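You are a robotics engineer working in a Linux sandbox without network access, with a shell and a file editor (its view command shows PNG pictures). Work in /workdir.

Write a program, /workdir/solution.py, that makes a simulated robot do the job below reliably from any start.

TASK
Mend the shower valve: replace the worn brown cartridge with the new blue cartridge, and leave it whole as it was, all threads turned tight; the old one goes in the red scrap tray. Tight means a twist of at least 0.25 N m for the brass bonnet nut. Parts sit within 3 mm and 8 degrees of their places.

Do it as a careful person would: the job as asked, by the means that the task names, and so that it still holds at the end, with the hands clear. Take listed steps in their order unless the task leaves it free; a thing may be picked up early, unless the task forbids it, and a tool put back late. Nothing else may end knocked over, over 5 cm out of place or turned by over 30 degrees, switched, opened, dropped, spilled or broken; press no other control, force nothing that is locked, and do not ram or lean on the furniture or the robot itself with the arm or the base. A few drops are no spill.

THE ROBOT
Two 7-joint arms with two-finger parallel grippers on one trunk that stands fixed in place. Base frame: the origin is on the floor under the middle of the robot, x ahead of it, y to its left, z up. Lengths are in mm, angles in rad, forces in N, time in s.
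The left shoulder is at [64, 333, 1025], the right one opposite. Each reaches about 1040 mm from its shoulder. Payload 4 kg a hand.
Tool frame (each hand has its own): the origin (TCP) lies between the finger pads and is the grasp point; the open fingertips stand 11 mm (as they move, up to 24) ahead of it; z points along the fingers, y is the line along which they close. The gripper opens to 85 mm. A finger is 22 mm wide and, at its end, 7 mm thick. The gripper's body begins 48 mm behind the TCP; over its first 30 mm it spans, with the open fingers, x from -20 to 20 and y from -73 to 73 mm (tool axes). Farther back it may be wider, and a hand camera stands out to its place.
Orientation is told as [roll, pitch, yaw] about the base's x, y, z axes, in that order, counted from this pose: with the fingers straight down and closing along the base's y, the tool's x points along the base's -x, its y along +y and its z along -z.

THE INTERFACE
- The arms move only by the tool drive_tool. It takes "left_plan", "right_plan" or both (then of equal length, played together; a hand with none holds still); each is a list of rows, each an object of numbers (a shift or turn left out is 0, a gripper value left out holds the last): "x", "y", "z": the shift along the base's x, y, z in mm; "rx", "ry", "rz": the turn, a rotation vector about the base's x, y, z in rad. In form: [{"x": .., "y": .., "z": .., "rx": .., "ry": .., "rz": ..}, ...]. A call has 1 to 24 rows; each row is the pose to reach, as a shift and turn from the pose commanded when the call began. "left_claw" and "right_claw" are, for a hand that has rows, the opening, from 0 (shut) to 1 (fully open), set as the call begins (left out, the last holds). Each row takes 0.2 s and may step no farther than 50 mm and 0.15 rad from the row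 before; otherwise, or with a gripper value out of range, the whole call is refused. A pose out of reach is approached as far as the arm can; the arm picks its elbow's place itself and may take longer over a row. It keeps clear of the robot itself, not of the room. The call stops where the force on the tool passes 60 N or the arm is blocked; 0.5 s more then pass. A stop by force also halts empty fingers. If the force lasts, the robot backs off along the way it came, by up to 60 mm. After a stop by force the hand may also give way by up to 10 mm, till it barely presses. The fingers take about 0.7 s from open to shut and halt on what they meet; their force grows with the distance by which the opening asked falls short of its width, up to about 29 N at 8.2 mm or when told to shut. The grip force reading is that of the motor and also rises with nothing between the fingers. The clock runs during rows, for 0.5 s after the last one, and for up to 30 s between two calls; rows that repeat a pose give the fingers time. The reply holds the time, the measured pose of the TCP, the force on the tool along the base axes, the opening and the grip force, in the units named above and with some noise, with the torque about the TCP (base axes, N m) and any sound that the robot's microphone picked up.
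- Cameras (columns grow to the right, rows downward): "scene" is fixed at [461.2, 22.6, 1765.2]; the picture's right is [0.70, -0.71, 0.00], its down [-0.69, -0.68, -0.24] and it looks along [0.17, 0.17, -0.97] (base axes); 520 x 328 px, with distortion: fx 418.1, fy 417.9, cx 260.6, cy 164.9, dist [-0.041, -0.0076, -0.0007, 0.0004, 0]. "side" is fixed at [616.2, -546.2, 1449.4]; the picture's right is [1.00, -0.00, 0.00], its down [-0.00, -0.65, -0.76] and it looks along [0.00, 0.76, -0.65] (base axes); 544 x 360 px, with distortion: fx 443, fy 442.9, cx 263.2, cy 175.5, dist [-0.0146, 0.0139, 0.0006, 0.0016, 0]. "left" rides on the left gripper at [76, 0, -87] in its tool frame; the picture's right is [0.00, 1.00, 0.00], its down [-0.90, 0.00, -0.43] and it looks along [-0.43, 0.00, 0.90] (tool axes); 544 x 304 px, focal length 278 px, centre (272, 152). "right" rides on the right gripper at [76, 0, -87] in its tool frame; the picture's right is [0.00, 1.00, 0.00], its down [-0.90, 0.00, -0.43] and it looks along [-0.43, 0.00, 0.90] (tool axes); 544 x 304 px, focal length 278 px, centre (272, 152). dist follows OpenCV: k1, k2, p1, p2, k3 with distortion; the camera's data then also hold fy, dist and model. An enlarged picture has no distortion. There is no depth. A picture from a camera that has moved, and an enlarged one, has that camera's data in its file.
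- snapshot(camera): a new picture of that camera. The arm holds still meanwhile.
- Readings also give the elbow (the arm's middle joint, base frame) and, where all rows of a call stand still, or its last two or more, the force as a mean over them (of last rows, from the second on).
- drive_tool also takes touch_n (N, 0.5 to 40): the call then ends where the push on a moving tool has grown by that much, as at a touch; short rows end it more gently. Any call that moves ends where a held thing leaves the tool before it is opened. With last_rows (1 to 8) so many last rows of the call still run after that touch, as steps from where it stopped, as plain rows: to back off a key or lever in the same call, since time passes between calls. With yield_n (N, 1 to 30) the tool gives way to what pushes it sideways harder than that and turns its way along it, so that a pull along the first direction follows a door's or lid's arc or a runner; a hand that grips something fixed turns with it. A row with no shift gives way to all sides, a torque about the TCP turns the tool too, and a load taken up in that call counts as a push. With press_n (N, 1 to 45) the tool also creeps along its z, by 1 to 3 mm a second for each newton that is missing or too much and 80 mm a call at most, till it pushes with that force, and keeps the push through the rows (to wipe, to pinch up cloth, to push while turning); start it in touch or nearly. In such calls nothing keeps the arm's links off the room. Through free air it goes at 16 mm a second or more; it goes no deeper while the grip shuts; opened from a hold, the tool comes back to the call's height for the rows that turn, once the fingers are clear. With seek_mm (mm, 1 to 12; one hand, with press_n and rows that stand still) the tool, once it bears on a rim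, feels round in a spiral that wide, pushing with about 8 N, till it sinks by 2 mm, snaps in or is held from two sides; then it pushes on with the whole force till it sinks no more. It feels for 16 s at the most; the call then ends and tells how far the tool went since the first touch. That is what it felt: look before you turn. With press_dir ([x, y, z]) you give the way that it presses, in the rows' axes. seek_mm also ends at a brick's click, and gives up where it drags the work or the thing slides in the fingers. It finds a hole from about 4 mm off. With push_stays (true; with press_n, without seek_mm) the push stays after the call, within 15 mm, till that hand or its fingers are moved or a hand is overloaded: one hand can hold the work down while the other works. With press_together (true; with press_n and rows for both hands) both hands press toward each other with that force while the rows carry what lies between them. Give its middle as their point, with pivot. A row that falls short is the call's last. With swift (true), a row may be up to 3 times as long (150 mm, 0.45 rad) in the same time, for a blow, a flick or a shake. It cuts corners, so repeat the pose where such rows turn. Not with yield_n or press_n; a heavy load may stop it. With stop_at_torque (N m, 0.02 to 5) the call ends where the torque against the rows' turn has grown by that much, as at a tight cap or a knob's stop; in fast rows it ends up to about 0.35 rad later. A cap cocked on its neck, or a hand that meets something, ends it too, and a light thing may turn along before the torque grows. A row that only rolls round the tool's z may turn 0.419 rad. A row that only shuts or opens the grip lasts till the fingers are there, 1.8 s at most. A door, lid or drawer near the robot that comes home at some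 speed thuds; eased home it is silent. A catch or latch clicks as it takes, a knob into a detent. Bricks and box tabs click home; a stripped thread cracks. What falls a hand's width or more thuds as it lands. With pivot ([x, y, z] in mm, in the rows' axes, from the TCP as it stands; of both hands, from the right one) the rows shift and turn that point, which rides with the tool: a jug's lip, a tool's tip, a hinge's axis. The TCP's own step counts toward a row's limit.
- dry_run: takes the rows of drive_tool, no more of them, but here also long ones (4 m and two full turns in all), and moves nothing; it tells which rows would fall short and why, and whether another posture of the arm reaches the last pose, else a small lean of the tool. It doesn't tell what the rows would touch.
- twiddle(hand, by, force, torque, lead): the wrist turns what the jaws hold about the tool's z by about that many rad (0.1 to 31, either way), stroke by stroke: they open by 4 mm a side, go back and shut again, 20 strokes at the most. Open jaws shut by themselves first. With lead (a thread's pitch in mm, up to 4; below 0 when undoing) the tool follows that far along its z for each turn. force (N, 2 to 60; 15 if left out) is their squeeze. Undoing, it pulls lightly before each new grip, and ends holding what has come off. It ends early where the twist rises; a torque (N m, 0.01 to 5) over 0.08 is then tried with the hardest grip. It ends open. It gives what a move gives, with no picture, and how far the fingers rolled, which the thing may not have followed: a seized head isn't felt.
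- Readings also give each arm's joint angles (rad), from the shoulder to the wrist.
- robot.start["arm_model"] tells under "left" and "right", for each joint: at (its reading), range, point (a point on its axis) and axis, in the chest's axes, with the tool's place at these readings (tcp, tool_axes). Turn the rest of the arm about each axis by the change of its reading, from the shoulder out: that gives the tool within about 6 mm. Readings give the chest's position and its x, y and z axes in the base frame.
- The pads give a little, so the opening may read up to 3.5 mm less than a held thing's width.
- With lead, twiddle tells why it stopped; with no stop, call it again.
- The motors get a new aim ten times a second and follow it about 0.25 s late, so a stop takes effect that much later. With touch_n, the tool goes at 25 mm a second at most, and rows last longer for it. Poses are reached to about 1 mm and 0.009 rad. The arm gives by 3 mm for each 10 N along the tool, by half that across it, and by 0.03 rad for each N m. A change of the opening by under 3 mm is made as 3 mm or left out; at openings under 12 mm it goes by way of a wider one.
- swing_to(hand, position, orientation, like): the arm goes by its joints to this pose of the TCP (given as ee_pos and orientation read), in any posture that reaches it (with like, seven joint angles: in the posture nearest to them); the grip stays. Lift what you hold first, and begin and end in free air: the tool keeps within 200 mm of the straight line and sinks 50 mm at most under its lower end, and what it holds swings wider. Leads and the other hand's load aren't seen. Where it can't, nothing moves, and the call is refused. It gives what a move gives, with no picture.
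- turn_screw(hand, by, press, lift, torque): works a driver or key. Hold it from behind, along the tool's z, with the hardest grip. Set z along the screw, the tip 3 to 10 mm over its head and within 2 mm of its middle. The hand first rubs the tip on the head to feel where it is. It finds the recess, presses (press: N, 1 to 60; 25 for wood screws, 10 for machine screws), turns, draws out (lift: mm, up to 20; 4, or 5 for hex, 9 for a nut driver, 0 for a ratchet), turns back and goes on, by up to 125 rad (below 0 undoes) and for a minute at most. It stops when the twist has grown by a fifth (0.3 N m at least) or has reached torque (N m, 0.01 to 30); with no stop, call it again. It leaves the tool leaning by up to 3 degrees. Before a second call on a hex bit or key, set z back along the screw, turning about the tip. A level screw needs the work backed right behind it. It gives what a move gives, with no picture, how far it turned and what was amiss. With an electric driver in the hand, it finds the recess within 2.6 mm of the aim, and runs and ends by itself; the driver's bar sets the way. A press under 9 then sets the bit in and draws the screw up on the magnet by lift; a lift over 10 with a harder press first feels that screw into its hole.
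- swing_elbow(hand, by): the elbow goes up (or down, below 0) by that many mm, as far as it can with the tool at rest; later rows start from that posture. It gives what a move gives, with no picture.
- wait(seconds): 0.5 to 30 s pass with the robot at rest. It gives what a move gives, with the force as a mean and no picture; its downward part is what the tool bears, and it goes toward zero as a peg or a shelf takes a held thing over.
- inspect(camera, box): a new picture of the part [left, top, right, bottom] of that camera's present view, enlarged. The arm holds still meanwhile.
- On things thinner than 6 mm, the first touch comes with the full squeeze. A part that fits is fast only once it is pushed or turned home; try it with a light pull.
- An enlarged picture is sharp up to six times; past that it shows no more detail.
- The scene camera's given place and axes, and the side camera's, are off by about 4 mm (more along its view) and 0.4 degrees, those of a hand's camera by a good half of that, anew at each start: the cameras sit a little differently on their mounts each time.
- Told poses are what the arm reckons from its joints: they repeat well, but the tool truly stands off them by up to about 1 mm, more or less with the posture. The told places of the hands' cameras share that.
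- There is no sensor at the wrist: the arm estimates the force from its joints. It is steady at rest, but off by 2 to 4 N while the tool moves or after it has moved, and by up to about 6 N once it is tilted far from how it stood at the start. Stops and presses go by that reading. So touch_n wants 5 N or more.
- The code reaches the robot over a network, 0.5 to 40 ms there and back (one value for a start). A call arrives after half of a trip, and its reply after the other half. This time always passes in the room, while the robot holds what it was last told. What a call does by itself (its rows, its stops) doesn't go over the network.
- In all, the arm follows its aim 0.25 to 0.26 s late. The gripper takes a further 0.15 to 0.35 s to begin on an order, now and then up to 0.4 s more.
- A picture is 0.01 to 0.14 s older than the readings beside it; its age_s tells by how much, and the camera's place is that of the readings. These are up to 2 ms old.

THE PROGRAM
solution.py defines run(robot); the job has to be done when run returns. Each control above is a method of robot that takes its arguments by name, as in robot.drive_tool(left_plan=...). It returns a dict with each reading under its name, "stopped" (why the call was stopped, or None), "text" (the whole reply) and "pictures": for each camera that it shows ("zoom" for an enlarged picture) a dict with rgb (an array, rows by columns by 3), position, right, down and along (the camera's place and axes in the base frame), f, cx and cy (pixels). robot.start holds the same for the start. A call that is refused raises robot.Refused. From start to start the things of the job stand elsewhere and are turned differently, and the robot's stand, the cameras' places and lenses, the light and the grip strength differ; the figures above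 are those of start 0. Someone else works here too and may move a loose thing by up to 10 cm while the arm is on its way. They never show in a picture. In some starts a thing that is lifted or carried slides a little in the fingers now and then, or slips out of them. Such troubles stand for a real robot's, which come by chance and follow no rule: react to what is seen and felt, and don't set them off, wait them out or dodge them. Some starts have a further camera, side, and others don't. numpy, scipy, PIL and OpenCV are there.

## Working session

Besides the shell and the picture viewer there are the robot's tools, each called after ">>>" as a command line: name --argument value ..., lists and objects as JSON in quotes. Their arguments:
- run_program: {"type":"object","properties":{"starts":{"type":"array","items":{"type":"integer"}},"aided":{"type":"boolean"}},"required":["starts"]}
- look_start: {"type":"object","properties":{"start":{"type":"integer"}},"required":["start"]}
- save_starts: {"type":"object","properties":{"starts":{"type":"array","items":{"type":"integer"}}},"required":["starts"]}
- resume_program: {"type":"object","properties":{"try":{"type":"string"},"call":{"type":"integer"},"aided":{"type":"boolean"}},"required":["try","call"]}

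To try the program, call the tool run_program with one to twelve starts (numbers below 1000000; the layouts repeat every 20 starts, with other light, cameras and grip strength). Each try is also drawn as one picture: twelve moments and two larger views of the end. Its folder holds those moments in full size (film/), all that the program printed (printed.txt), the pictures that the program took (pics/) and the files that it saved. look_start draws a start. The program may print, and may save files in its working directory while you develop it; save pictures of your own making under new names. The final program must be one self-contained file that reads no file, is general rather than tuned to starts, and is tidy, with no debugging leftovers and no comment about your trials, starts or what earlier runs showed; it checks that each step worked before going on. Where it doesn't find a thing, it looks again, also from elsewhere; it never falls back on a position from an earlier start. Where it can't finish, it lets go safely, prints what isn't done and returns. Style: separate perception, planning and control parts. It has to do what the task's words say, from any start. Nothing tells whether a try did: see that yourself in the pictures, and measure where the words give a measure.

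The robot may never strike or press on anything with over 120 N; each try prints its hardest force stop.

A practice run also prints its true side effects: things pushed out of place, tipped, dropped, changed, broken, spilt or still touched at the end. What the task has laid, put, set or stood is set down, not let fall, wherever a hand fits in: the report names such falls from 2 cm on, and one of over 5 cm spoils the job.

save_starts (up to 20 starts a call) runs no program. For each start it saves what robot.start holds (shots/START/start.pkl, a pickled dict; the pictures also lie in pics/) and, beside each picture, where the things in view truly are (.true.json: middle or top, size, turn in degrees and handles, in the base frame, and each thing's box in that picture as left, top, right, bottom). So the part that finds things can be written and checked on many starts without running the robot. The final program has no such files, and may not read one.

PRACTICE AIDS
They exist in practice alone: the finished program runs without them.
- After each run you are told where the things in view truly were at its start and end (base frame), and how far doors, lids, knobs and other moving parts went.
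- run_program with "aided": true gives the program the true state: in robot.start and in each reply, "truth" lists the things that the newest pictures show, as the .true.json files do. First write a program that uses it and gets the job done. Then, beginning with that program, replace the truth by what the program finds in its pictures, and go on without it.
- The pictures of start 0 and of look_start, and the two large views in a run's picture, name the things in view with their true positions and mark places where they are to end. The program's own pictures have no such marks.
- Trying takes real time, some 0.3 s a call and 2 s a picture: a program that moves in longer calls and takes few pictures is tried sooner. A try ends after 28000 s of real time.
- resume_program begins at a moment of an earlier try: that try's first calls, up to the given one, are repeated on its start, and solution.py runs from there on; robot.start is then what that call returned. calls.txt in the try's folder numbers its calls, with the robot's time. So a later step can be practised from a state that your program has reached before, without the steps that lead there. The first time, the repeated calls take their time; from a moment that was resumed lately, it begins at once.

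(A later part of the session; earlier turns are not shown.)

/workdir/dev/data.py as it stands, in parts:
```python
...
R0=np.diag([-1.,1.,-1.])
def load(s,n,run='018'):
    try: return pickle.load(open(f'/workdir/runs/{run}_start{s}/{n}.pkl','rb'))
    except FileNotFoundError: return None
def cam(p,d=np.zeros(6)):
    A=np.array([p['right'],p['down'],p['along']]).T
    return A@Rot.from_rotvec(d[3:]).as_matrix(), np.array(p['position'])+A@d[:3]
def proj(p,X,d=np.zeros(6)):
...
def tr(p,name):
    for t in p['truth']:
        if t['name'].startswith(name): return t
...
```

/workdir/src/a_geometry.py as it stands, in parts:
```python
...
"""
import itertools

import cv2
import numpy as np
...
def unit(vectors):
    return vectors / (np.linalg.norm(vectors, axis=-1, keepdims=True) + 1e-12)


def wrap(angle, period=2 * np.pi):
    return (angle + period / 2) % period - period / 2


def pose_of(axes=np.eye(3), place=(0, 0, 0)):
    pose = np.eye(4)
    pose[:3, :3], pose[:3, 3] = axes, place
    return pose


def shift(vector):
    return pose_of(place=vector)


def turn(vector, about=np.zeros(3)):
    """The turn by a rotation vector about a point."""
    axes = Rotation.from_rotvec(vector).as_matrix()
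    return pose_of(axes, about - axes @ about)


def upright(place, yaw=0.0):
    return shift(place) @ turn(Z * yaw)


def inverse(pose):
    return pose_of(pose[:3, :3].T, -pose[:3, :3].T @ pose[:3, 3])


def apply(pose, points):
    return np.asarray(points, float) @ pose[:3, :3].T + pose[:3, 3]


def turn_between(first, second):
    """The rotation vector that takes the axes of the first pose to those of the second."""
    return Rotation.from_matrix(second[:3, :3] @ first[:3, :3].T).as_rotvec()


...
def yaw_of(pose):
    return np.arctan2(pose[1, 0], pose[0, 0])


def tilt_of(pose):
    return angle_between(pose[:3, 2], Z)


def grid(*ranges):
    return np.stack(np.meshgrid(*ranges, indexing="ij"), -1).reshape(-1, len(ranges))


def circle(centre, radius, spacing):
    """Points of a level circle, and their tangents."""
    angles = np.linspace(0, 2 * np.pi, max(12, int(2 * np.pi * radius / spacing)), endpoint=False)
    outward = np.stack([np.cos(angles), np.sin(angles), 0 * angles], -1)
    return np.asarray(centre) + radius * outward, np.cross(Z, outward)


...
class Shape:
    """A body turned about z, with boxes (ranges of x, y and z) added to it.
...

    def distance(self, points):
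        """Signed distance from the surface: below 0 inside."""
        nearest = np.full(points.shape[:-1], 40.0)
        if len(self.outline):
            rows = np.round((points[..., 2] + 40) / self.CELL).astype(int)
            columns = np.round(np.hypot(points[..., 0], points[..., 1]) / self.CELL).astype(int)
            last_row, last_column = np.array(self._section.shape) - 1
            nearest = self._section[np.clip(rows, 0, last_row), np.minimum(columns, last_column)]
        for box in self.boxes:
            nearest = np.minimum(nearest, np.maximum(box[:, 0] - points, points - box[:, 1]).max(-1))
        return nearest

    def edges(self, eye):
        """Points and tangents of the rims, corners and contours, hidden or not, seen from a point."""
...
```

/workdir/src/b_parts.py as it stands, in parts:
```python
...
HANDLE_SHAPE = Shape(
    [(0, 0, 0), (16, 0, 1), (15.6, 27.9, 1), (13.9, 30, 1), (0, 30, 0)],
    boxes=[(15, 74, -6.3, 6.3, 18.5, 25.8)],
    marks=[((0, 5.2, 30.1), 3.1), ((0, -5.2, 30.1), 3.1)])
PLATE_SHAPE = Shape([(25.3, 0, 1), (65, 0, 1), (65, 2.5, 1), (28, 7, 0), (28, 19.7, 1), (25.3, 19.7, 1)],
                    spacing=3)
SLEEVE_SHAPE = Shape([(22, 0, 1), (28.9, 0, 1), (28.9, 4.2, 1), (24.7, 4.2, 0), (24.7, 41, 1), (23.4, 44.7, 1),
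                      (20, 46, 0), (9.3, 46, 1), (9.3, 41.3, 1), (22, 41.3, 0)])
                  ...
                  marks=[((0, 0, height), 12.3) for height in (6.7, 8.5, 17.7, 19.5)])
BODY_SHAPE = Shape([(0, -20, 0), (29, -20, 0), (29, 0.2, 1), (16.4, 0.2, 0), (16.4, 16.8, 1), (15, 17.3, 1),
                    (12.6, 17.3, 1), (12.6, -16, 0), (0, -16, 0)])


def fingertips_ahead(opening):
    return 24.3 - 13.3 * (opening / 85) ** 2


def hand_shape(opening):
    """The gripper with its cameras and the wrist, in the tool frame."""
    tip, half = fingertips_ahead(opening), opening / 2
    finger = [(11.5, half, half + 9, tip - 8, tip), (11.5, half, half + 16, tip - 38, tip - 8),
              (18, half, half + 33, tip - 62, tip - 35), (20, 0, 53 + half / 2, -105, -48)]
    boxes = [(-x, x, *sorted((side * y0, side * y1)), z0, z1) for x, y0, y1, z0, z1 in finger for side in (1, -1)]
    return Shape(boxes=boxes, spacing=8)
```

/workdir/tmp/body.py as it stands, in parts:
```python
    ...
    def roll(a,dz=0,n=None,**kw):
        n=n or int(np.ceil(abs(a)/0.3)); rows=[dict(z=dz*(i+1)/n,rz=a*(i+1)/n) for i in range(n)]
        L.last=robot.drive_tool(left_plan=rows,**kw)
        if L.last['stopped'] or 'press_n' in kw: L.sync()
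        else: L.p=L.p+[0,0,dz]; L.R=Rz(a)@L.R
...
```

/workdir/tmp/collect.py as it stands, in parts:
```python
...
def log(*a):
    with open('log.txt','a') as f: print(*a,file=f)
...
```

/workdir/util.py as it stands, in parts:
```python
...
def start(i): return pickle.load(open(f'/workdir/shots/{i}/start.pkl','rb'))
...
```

View /workdir/tmp/s.jpg

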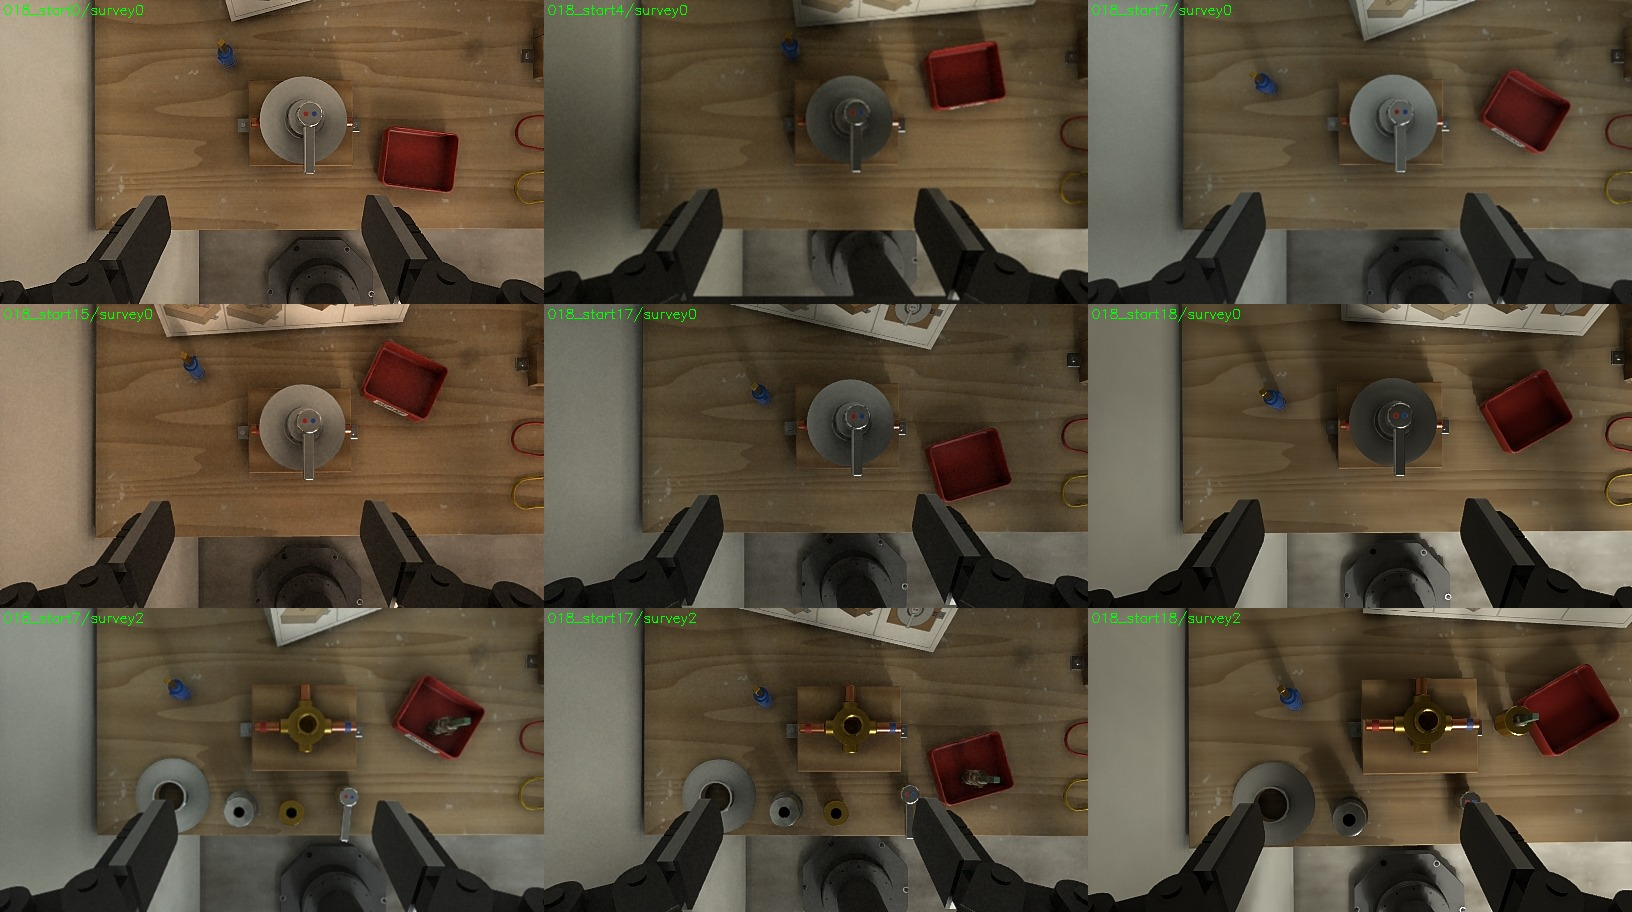

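```bash
cd /workdir && python3 - <<'E'
import re
s=open('src/a_geometry.py').read()
s=s.replace('''import itertools

import cv2''','''import functools
import itertools

import cv2''')
s=s.replace('''def grid(*ranges):''','''def levelled(pose):
    """The pose with its z set upright by the least turn."""
    axis = np.cross(pose[:3, 2], Z)
    return turn(unit(axis) * tilt_of(pose), pose[:3, 3]) @ pose


def between(start, end, share):
    place = start[:3, 3] + share * (end[:3, 3] - start[:3, 3])
    return pose_of(turn(share * turn_between(start, end))[:3, :3] @ start[:3, :3], place)


def steps(limit, step):
    """From -limit to limit."""
    return np.arange(-round(limit / step), round(limit / step) + 1) * step


def grid(*ranges):''')
s=s.replace('''    def distance(self, points):''','''    @functools.cached_property
    def pieces(self):
        """Sets of points on the surface, each of a convex piece of the body."""
        pieces, spacing = [], self.spacing
        for (r0, z0), (r1, z1) in zip(self.outline, np.roll(self.outline, -1, 0)):
            line = np.linspace((r0, z0), (r1, z1), 2 + int(np.hypot(r1 - r0, z1 - z0) / spacing))
            pieces.append(np.concatenate([circle(Z * height, radius, spacing)[0] for radius, height in line]))
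        for box in self.boxes:
            points = grid(*(np.linspace(low, high, 2 + int((high - low) / spacing)) for low, high in box))
            pieces.append(points[np.isclose(points[..., None], box).any((1, 2))])
        return pieces

    @functools.cached_property
    def cloud(self):
        return np.concatenate(self.pieces)

    def distance(self, points):''')
open('src/a_geometry.py','w').write(s)

s=open('src/b_parts.py').read()
s=s[:s.index('BODY_SHAPE')]+'''BODY_SHAPE = Shape([(0, -20, 0), (29, -20, 0), (29, 0.2, 1), (16.4, 0.2, 0), (16.4, 16.8, 1), (15, 17.3, 1),
                    (12.6, 17.3, 1), (12.6, -16, 0), (0, -16, 0)])
STAND_SHAPE = Shape(boxes=[(-71, 71, -88, 88, -70, -40), (-13, 13, -111, 111, -70, -62), (-11, 11, -87, 87, -40, -7),
                           (-57, 40, -11, 11, -40, -7)], spacing=3)
TRAY_SHAPE = Shape(boxes=[(-60, 60, -50, 50, 0, 4), (-62, -56, -52, 52, 0, 28), (56, 62, -52, 52, 0, 28),
                          (-62, 62, -52, -46, 0, 28), (-62, 62, 46, 52, 0, 28)], spacing=3)
WRIST_SHAPE = Shape(boxes=[(-36, 36, -36, 36, -145, -85), (-52, -30, -15, 15, -118, -82), (30, 96, -15, 15, -125, -83),
                           (-42, 70, -44, 44, -165, -130), (-43, 43, -43, 43, -350, -165)], spacing=12)


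def fingertips_ahead(opening):
    return 24.3 - 13.3 * (opening / 85) ** 2


@functools.lru_cache(maxsize=None)
def finger_shape(opening):
    """Both fingers with their links, in the tool frame."""
    tip, half = fingertips_ahead(opening), opening / 2
    finger = [(11.5, half, half + 9, tip - 8, tip), (11.5, half, half + 16, tip - 38, tip - 8),
              (18, half, half + 33, tip - 62, tip - 35), (20, 0, 53 + half / 2, -105, -48)]
    boxes = [(-x, x, *sorted((side * y0, side * y1)), z0, z1) for x, y0, y1, z0, z1 in finger for side in (1, -1)]
    return Shape(boxes=boxes, spacing=6)


@functools.lru_cache(maxsize=None)
def hand_cloud(opening):
    return np.concatenate([finger_shape(opening).cloud, WRIST_SHAPE.cloud])
'''
open('src/b_parts.py','w').write(s)
E
cat > src/c_perception.py <<'E'
from b_parts import *  # dev
# ======================================================================================
# Perception: pictures, and fitting the edges of a shape to them
# ======================================================================================

RAY_STEPS = np.r_[np.arange(1.0, 12), np.arange(12, 130, 3.0)]


def camera_pose(picture):
    axes = np.column_stack([picture[key] for key in ("right", "down", "along")])
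    return pose_of(Rotation.from_matrix(axes).as_matrix(), picture["position"])


class View:
    """A picture, its camera, and the screens (shape, pose) that may hide things in it."""

    def __init__(self, picture, mount_error=np.eye(4), screens=()):
        self.told = camera_pose(picture)
        self.pose = self.told @ mount_error
        self.focus, self.centre = picture["f"], np.array([picture["cx"], picture["cy"]])
        self.screens = list(screens)
        self.rgb = np.asarray(picture["rgb"], np.float32)
        self.size = np.array(self.rgb.shape[1::-1])
        self.tone = np.log(self.rgb + 0.2 * self.rgb.mean())
        self._fields, self._tones = {}, {}

    @property
    def eye(self):
        return self.pose[:3, 3]

    def project(self, points, pose=None):
        local = apply(inverse(self.pose if pose is None else pose), points)
        return self.centre + self.focus * local[..., :2] / np.maximum(local[..., 2:], 1.0)

    def point_at(self, pixel, height):
        """The point at this height that a pixel shows."""
        ray = self.pose[:3, :3] @ np.r_[(pixel - self.centre) / self.focus, 1]
        return self.eye + ray * (height - self.eye[2]) / ray[2]

    def holds(self, pixels, border=2):
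        return np.all((pixels >= border) & (pixels < self.size - 1 - border), -1)

    def read(self, image, points):
        """What an image of this view, at any scale, holds where the points show; 0 beyond it."""
        pixels = self.project(points)
        cells = (np.clip(pixels, 0, self.size - 1) + 0.5) * image.shape[1::-1] / self.size
        return image[cells[..., 1].astype(int), cells[..., 0].astype(int)] * self.holds(pixels, 0)

    def scale_at(self, point):
        """Pixels per mm."""
        return self.focus / max((point - self.eye) @ self.pose[:3, 2], 30.0)

    def silhouette(self, things, grow=0):
        mask = np.zeros(self.size[::-1], np.uint8)
        for shape, pose in things:
            for piece in shape.pieces:
                cv2.fillConvexPoly(mask, cv2.convexHull(np.round(self.project(apply(pose, piece))).astype(np.int32)), 1)
        return cv2.dilate(mask, np.ones((2 * grow + 1,) * 2, np.uint8)) > 0

    def hidden(self, points, screens):
        rays = points[:, None] + unit(self.eye - points)[:, None] * RAY_STEPS[:, None]
        hidden = np.zeros(len(points), bool)
        for shape, pose in screens:
            local = apply(inverse(pose), rays[~hidden])
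            if np.any(np.linalg.norm(local[:, ::4] - shape.middle, axis=-1) < shape.radius + 6):
                hidden[~hidden] = shape.distance(local).min(1) < -0.4
        return hidden

    def outline(self, shape, pose, screened=True, every=1):
        """The visible edge points of a shape, in its own frame, with their normals in the picture."""
        points, tangents = (part[::every] for part in shape.edges(apply(inverse(pose), self.eye)))
        pixels = self.project(apply(pose, points))
        along = self.project(apply(pose, points + 0.1 * tangents)) - pixels
        seen = self.holds(pixels) | (not screened)
        seen[seen] = ~self.hidden(apply(pose, points[seen]), [(shape, pose)] + (self.screens if screened else []))
        return points[seen], unit(along[seen])[:, ::-1] * [1, -1]

    def field(self, blur):
        """How clear an edge is at each place, as a complex number at twice its normal's angle.
        The more it is blurred, the smaller the image."""
        blur = 2 ** (round(2 * np.log2(max(blur, 0.7))) / 2)
        if blur not in self._fields:
            tone = cv2.GaussianBlur(self.tone, (0, 0), max(0.4 * blur, 0.6))
            gx, gy = cv2.Sobel(tone, -1, 1, 0), cv2.Sobel(tone, -1, 0, 1)
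            tensor = np.dstack([term.sum(2) for term in (gx * gx - gy * gy, 2 * gx * gy, gx * gx + gy * gy)])
            tensor = cv2.GaussianBlur(tensor, (0, 0), 0.7 * blur)
            field = tensor[..., :2] / (tensor[..., 2:] + 4 * np.median(tensor[..., 2]) + 1e-6)
            field = cv2.resize(field, tuple(int(n / max(0.6 * blur, 1)) for n in self.size))
            self._fields[blur] = field[..., 0] + 1j * field[..., 1]
        return self._fields[blur]

    def agreement(self, shape, pose, blur):
        """For each visible edge point of a shape, from -1 to 1: how well the picture shows it."""
        points, normals = self.outline(shape, pose)
        field = self.field(blur * self.scale_at(apply(pose, shape.middle)))
        return (self.read(field, apply(pose, points)) * (normals @ [1, -1j]) ** 2).real

    def response(self, shape, pose, shifts, blur, screened):
        """The sum of the agreements, roughly, for each shift of the shape; and their number."""
        points, normals = self.outline(shape, pose, screened, every=max(1, round(blur)))
        middle = apply(pose, shape.middle)
        field = self.field(blur * self.scale_at(middle))
        cells = (self.project(apply(pose, points)) - self.project(middle)) * field.shape[1] / self.size[0]
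        half = int(min(np.abs(cells).max(initial=0), max(field.shape))) + 1
        columns, rows = np.clip(np.round(cells).astype(int) + half, 0, 2 * half).T
        stamp = np.zeros((2 * half + 1,) * 2, np.complex64)
        np.add.at(stamp, (rows, columns), (normals @ [1, 1j]) ** 2)
        sums = sum(cv2.filter2D(part(field).copy(), -1, part(stamp).copy(), borderType=cv2.BORDER_CONSTANT)
                   for part in (np.real, np.imag))
        return self.read(sums, middle + shifts), len(points)

    def nearest_edges(self, pixels, normals, reach):
        """The edge that best suits each pixel within reach along its normal, and how clear it is."""
        step = max(round(reach / 10, 1), 0.4)
        offsets = np.arange(-12, 13) * step
        if step not in self._tones:
            self._tones[step] = cv2.GaussianBlur(self.tone, (0, 0), max(step, 0.7))
        lines = pixels[:, None] + offsets[:, None] * normals[:, None]
        aside = (normals[:, ::-1] * [1, -1])[:, None] * max(2 * step, 1.5)
        profile = sum(cv2.remap(self._tones[step], (lines + side * aside).astype(np.float32), None, cv2.INTER_LINEAR,
                                borderMode=cv2.BORDER_REPLICATE) for side in (-1, 0, 1))
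        slope = np.linalg.norm(profile[:, 2:] - profile[:, :-2], axis=2)
        before, here, after = slope[:, :-2], slope[:, 1:-1], slope[:, 2:]
        clarity = here ** 2 / (here ** 2 + 4 * np.median(here) ** 2 + 1e-9)
        merit = clarity * np.exp(-2 * (offsets[2:-2] / reach) ** 2) * ((here >= before) & (here > after))
        best = np.arange(len(pixels)), merit.argmax(1)
        offset = 0.5 * (before - after)[best] / np.minimum((before - 2 * here + after)[best], -1e-9)
        found = offsets[2:-2][best[1]] + step * np.clip(offset, -0.5, 0.5)
        return pixels + found[:, None] * normals, clarity[best] * (merit[best] > 0)


def motion(amounts, about=np.zeros(3)):
    """A shift (three amounts) and a turn about a point (three more)."""
    return shift(amounts[:3]) @ turn(amounts[3:], about)


def freedom_along(pose, sizes):
    """Shifts along and turns about the axes of a pose, of these expected sizes, as rows."""
    rows = np.kron(np.eye(2), pose[:3, :3].T) * np.array(sizes)[:, None]
    return rows[np.array(sizes) > 0]


def match_edges(view, shape, pose, reach):
    """Pairs the shape's edges with the picture's. Gives a function of the shape's and the camera's
    pose that tells the misses in mm, and the pairs' weights."""
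    points, normals = view.outline(shape, pose)
    if len(points) < 8:
        return (lambda *poses: np.zeros(0)), np.zeros(0)
    scale = view.scale_at(apply(pose, shape.middle))
    targets, weights = view.nearest_edges(view.project(apply(pose, points)), normals, max(reach * scale, 1.5))

    def misses(shape_pose, eye_pose=None):
        return ((view.project(apply(shape_pose, points), eye_pose) - targets) * normals).sum(1) / scale
    return misses, weights


def robust_solve(misses, weights, amounts, spread):
    """Gauss-Newton with Cauchy weights. The amounts are in units of their expected size."""
    miss, ones = misses(amounts), np.eye(len(amounts))
    slopes = np.stack([misses(amounts + 1e-3 * axis) - miss for axis in ones], 1) / 1e-3
    for _ in range(4):
        weighted = slopes.T * weights / (spread ** 2 + miss ** 2) / 8
        step = np.linalg.solve(weighted @ slopes + ones, weighted @ miss + amounts)
        amounts, miss = amounts - step, miss - slopes @ step
    return amounts


def refine(views, shape, pose, freedom, reach=2.0):
    """The pose that best fits the pictures. Each row of freedom is a motion that it may make."""
    middle, amounts = apply(pose, shape.middle), np.zeros(len(freedom))

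    def moved(by):
        return motion(by @ freedom, middle) @ pose

    for within in np.geomspace(reach, 0.6, 5):
        parts, weights = zip(*(match_edges(view, shape, moved(amounts), within) for view in views))
        amounts = robust_solve(lambda by: np.concatenate([part(moved(by)) for part in parts]),
                               np.concatenate(weights), amounts, within / 3)
    return moved(amounts)


def rate(views, shape, pose, blur=0.4):
    """The mean agreement of the shape's visible edges with the pictures."""
    agreements = np.concatenate([view.agreement(shape, pose, blur) for view in views])
    return agreements.sum() / max(len(agreements), 0.2 * len(shape.points))


def search(views, shape, poses, shifts, blur, keep, screened=False):
    """Tries each pose at each shift and gives the most promising ones that differ."""
    found = []
    for pose in poses:
        sums, counts = zip(*(view.response(shape, pose, shifts, blur, screened) for view in views))
        scores = sum(sums) / (sum(counts) + 10)
        found.append((scores.max(), shift(shifts[scores.argmax()]) @ pose))
    kept, probes = [], shape.middle + shape.radius * np.eye(3)
    for _, pose in sorted(found, key=lambda entry: -entry[0]):
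        if all(np.abs(apply(pose, probes) - apply(other, probes)).max() > blur for other in kept):
            kept.append(pose)
        if len(kept) == keep:
            break
    return kept


def best_fit(views, shape, poses, freedom, reach=2.0):
    """Refines each pose and gives the best score with its pose."""
    fits = [refine(views, shape, pose, freedom, reach) for pose in poses]
    return max(((rate(views, shape, fit), fit) for fit in fits), key=lambda entry: entry[0])


def calibrate(views, things):
    """Fits the error of the camera's mount along with things (shape, pose, freedom) that it saw
    from several sides. Gives that error and the things' poses."""
    sizes = np.array([3, 3, 3, 0.005, 0.005, 0.005])
    bounds = np.cumsum([6] + [len(freedom) for _, _, freedom in things])
    screens = [view.screens for view in views]

    def unpack(by):
        own, *others = np.split(by, bounds[:-1])
        return motion(own * sizes), [motion(amounts @ freedom, apply(pose, shape.middle)) @ pose
                                     for amounts, (shape, pose, freedom) in zip(others, things)]

    def misses(by):
        error, poses = unpack(by)
        return np.concatenate([part(poses[index], view.told @ error) for view, index, part, _ in pairs])

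    amounts = np.zeros(bounds[-1])
    for reach in np.geomspace(9, 0.6, 12):
        error, poses = unpack(amounts)
        pairs = []
        for view, own_screens in zip(views, screens):
            view.pose = view.told @ error
            for index, (shape, _, _) in enumerate(things):
                view.screens = own_screens + [(other[0], pose) for other, pose in zip(things, poses) if other[0] is not shape]
                pairs.append((view, index, *match_edges(view, shape, poses[index], reach)))
        amounts = robust_solve(misses, np.concatenate([pair[3] for pair in pairs]), amounts, reach / 3)
    return unpack(amounts)
E
cat > dev/base.py <<'E'
import sys,time; sys.path.insert(0,'/workdir/src')
from data import *
from c_perception import *
np.set_printoptions(precision=2,suppress=True,linewidth=160)
cal=pickle.load(open('/workdir/dev/cal0.pkl','rb'))
S6=(0,4,7,15,17,18)
def tool(p):
    r=p['reading']; return pose_of(Rot.from_euler('xyz',r['left_orientation']).as_matrix()@R0,r['left_ee_pos'])
def view(s,n,screens=(),c=True):
    p=load(s,n); return View(p,motion(cal[s]) if c else np.eye(4),[(finger_shape(round(p['reading']['left_grip_width'])+1),tool(p))]+list(screens))
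NAME=dict(handle='lever',plate='round',sleeve='chrome',nut='brass',new='new blue',old='worn')
def true_pose(p,k):
    t=tr(p,NAME[k]); a=np.radians(t['yaw']-90); off=dict(handle=29.5,new=1.7,old=1.7).get(k,0)
    return upright([t['centre'][0]-off*np.cos(a),t['centre'][1]-off*np.sin(a),t['foot_top_z'][0]],a)
def draw(v,items,sc=1.5,gam=.7,crop=None):
    im=cv2.resize(((v.rgb[:,:,::-1]/255.)**gam*255).astype(np.uint8),None,fx=sc,fy=sc,interpolation=cv2.INTER_CUBIC)
    for sh,T in items:
        for u in (v.project(apply(T,v.outline(sh,T)[0]))+.5)*sc-.5: cv2.circle(im,tuple(np.round(u*8).astype(int)),8,(0,255,0),-1,cv2.LINE_AA,3)
    if crop: w=im.shape[1]; im=im[:,int(w*(.5-crop/2)):int(w*(.5+crop/2))]
    return im
def tile(ims,cols,out='/workdir/tmp/s.jpg'):
    ims=[i if i.ndim==3 else np.dstack([i]*3) for i in ims]
    H=max(i.shape[0] for i in ims);W=max(i.shape[1] for i in ims); S=np.zeros((-(-len(ims)//cols)*H,cols*W,3),np.uint8)
    for k,i in enumerate(ims): S[k//cols*H:k//cols*H+i.shape[0],k%cols*W:k%cols*W+i.shape[1]]=i
    cv2.imwrite(out,S,[1,90])
E
cat > dev/t_valve.py <<'E'
from base import *
for s in S6:
    t=time.time(); vs=[view(s,n,c=False) for n in('survey0','survey1')]; T=true_pose(load(s,'whole0'),'plate')
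    c=vs[0].eye
    poses=[upright([c[0],c[1],z]) for z in np.arange(650,960,12)]
    P=search(vs,PLATE_SHAPE,poses,grid(steps(300,3),steps(400,3),[0]),3,4)
    sc,P1=best_fit(vs,PLATE_SHAPE,P,np.diag([4,4,10,0,0,0.])[:3],5)
    print(s,'plate',round(sc,2),P1[:3,3]-T[:3,3],[np.round(p[:3,3]-T[:3,3]).tolist() for p in P],round(time.time()-t,1))
    t=time.time(); vs=[view(s,f'whole{i}',c=False) for i in (0,1,2,3,4)]
    P=search(vs[:1],HANDLE_SHAPE,[upright(P1[:3,3]+42*Z,a) for a in steps(np.pi,.08)],grid(steps(12,1),steps(12,1),[0]),1.5,3)
    H=true_pose(load(s,'whole0'),'handle'); yaw=yaw_of(P[0])
    err,(h,p,sl)=calibrate(vs,[(HANDLE_SHAPE,upright(P1[:3,3]+42*Z,yaw),np.diag([5,5,5,.01,.01,.05])),(PLATE_SHAPE,P1,np.diag([5,5,5,0,0,0.])[:3]),(SLEEVE_SHAPE,shift(-4*Z)@P1,np.diag([5,5,5,0,0,0.])[:3])])
    print('   yaw0',round(np.degrees(wrap(yaw-yaw_of(H))),1),'err',err[:3,3],np.degrees(turn_between(np.eye(4),err)),'dots',cal[s][:3],np.degrees(cal[s][3:]))
    print('   h',h[:3,3]-H[:3,3],np.degrees(turn_between(H,h)),'p',p[:3,3]-T[:3,3],'s',sl[:3,3]-T[:3,3]+4*Z,np.array([rate(vs,*x) for x in((HANDLE_SHAPE,h),(PLATE_SHAPE,p),(SLEEVE_SHAPE,sl))]),round(time.time()-t,1))
E
cd dev && python3 t_valve.py
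```

```text
0 plate 0.69 [-0.43  3.47 -0.26] [[-1.0, 6.0, 16.0], [2.0, 3.0, 4.0], [2.0, 6.0, 28.0], [2.0, 3.0, -8.0]] 0.9
   yaw0 1.2 err [ 3.14  0.44 -1.19] [-0.01 -0.08  0.17] dots [ 3.04  0.3  -1.61] [ 0.03 -0.07  0.1 ]
   h [ 0.09 -0.03  2.71] [-0.04 -1.19 -0.12] p [-0.64 -0.1   0.69] s [-0.61 -0.09  0.39] [0.78 0.73 0.72] 2.5
4 plate 0.56 [3.1  2.33 1.13] [[4.0, 3.0, 16.0], [1.0, 3.0, 4.0], [4.0, 3.0, 28.0], [4.0, 0.0, -8.0]] 0.9
   yaw0 1.2 err [-0.73  3.4  -1.16] [ 0.   -0.02  0.51] dots [-0.37  2.9  -1.61] [-0.07 -0.15  0.38]
   h [-0.5   0.74  2.59] [ 0.05 -1.21 -0.72] p [-1.33  0.74  1.06] s [-1.13  0.69  0.3 ] [0.65 0.66 0.66] 2.3
7 plate 0.67 [2.93 0.4  2.41] [[0.0, 3.0, 16.0], [6.0, -0.0, 4.0], [6.0, 3.0, 28.0], [3.0, 3.0, 40.0]] 0.9
   yaw0 -1.2 err [-1.66  1.76  1.81] [-0.09  0.16 -0.31] dots [-1.72  1.52  1.9 ] [-0.1   0.18 -0.2 ]
   h [0.47 0.78 2.06] [ 0.01 -1.44 -0.14] p [-0.16  0.84  0.17] s [-0.23  0.79 -0.27] [0.78 0.72 0.72] 2.3
15 plate 0.64 [-2.78  4.78 -2.52] [[0.0, 6.0, 4.0], [-2.0, 6.0, 16.0], [0.0, 3.0, -8.0], [0.0, 6.0, 28.0]] 0.9
   yaw0 1.2 err [ 2.35 -0.01 -4.99] [0.35 0.03 0.09] dots [ 2.33 -0.7  -4.71] [ 0.21 -0.   -0.03]
   h [1.01 1.24 2.17] [-0.08 -1.27  0.06] p [0.32 1.29 0.25] s [ 0.32  1.24 -0.18] [0.7  0.68 0.67] 2.4
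17 plate 0.62 [ 2.25  0.1  -0.47] [[3.0, 2.0, 4.0], [-0.0, 2.0, 16.0], [3.0, 2.0, 28.0], [6.0, -0.0, -8.0]] 0.9
   yaw0 1.2 err [-0.78  1.75 -1.82] [-0.24 -0.    0.22] dots [-0.68  2.29 -0.64] [-0.1  -0.04  0.15]
   h [-0.05 -0.02  2.43] [ 0.09 -1.28 -0.12] p [-0.75 -0.17  0.7 ] s [-0.71 -0.18  0.28] [0.7  0.69 0.69] 2.4
18 plate 0.66 [3.53 0.23 2.07] [[6.0, -1.0, 4.0], [3.0, 2.0, 16.0], [6.0, 2.0, 28.0], [3.0, -1.0, -8.0]] 0.9
   yaw0 -1.2 err [-1.24  1.12  2.69] [0.   0.2  0.19] dots [-1.11  0.48  1.9 ] [-0.08  0.15  0.02]
   h [ 1.6  -0.06  2.76] [-0.1  -1.21 -0.07] p [ 1.02 -0.11  0.8 ] s [ 0.98 -0.07  0.44] [0.79 0.76 0.82] 2.4
```

```bash
cd /workdir && cat > dev/t_hue.py <<'E'
from base import *
def hues(view):
    tone=np.log(cv2.GaussianBlur(view.rgb,(0,0),1.0)+2); return tone[...,:2]-tone[...,1:]
ims=[]
for s,n in [(0,'survey0'),(4,'survey0'),(15,'survey0'),(4,'survey2'),(7,'survey2'),(17,'survey2'),(18,'survey2'),(15,'survey2'),(0,'survey2')]:
    v=view(s,n); V=true_pose(load(s,'whole0'),'sleeve')[:3,3]-70*Z
    h=hues(v); uv=v.project(circle(V,140,5)[0]).astype(int); ok=v.holds(uv); ref=np.median(h[uv[ok,1],uv[ok,0]],0); d=h-ref
    a,b=d[...,0],d[...,1]
    pale=(a+b)<-.27; blue=(a+b)<-1.2; red=(a>.45)&(a-b>.6); brass=(b-a>.33)&(b>.25)
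    im=np.full(v.rgb.shape,60,np.uint8); im[pale]=200; im[blue]=(255,80,0); im[red]=(0,0,255); im[brass]=(0,220,255); im[v.silhouette(v.screens,2)]//=3
    ims.append(im); print(s,ref)
tile(ims,3)
E
cd dev && python3 t_hue.py
```

```text
0 [0.29 0.45]
4 [0.21 0.43]
15 [0.32 0.47]
4 [0.2  0.42]
7 [0.15 0.33]
17 [0.19 0.4 ]
18 [0.21 0.42]
15 [0.33 0.48]
0 [0.28 0.44]
```

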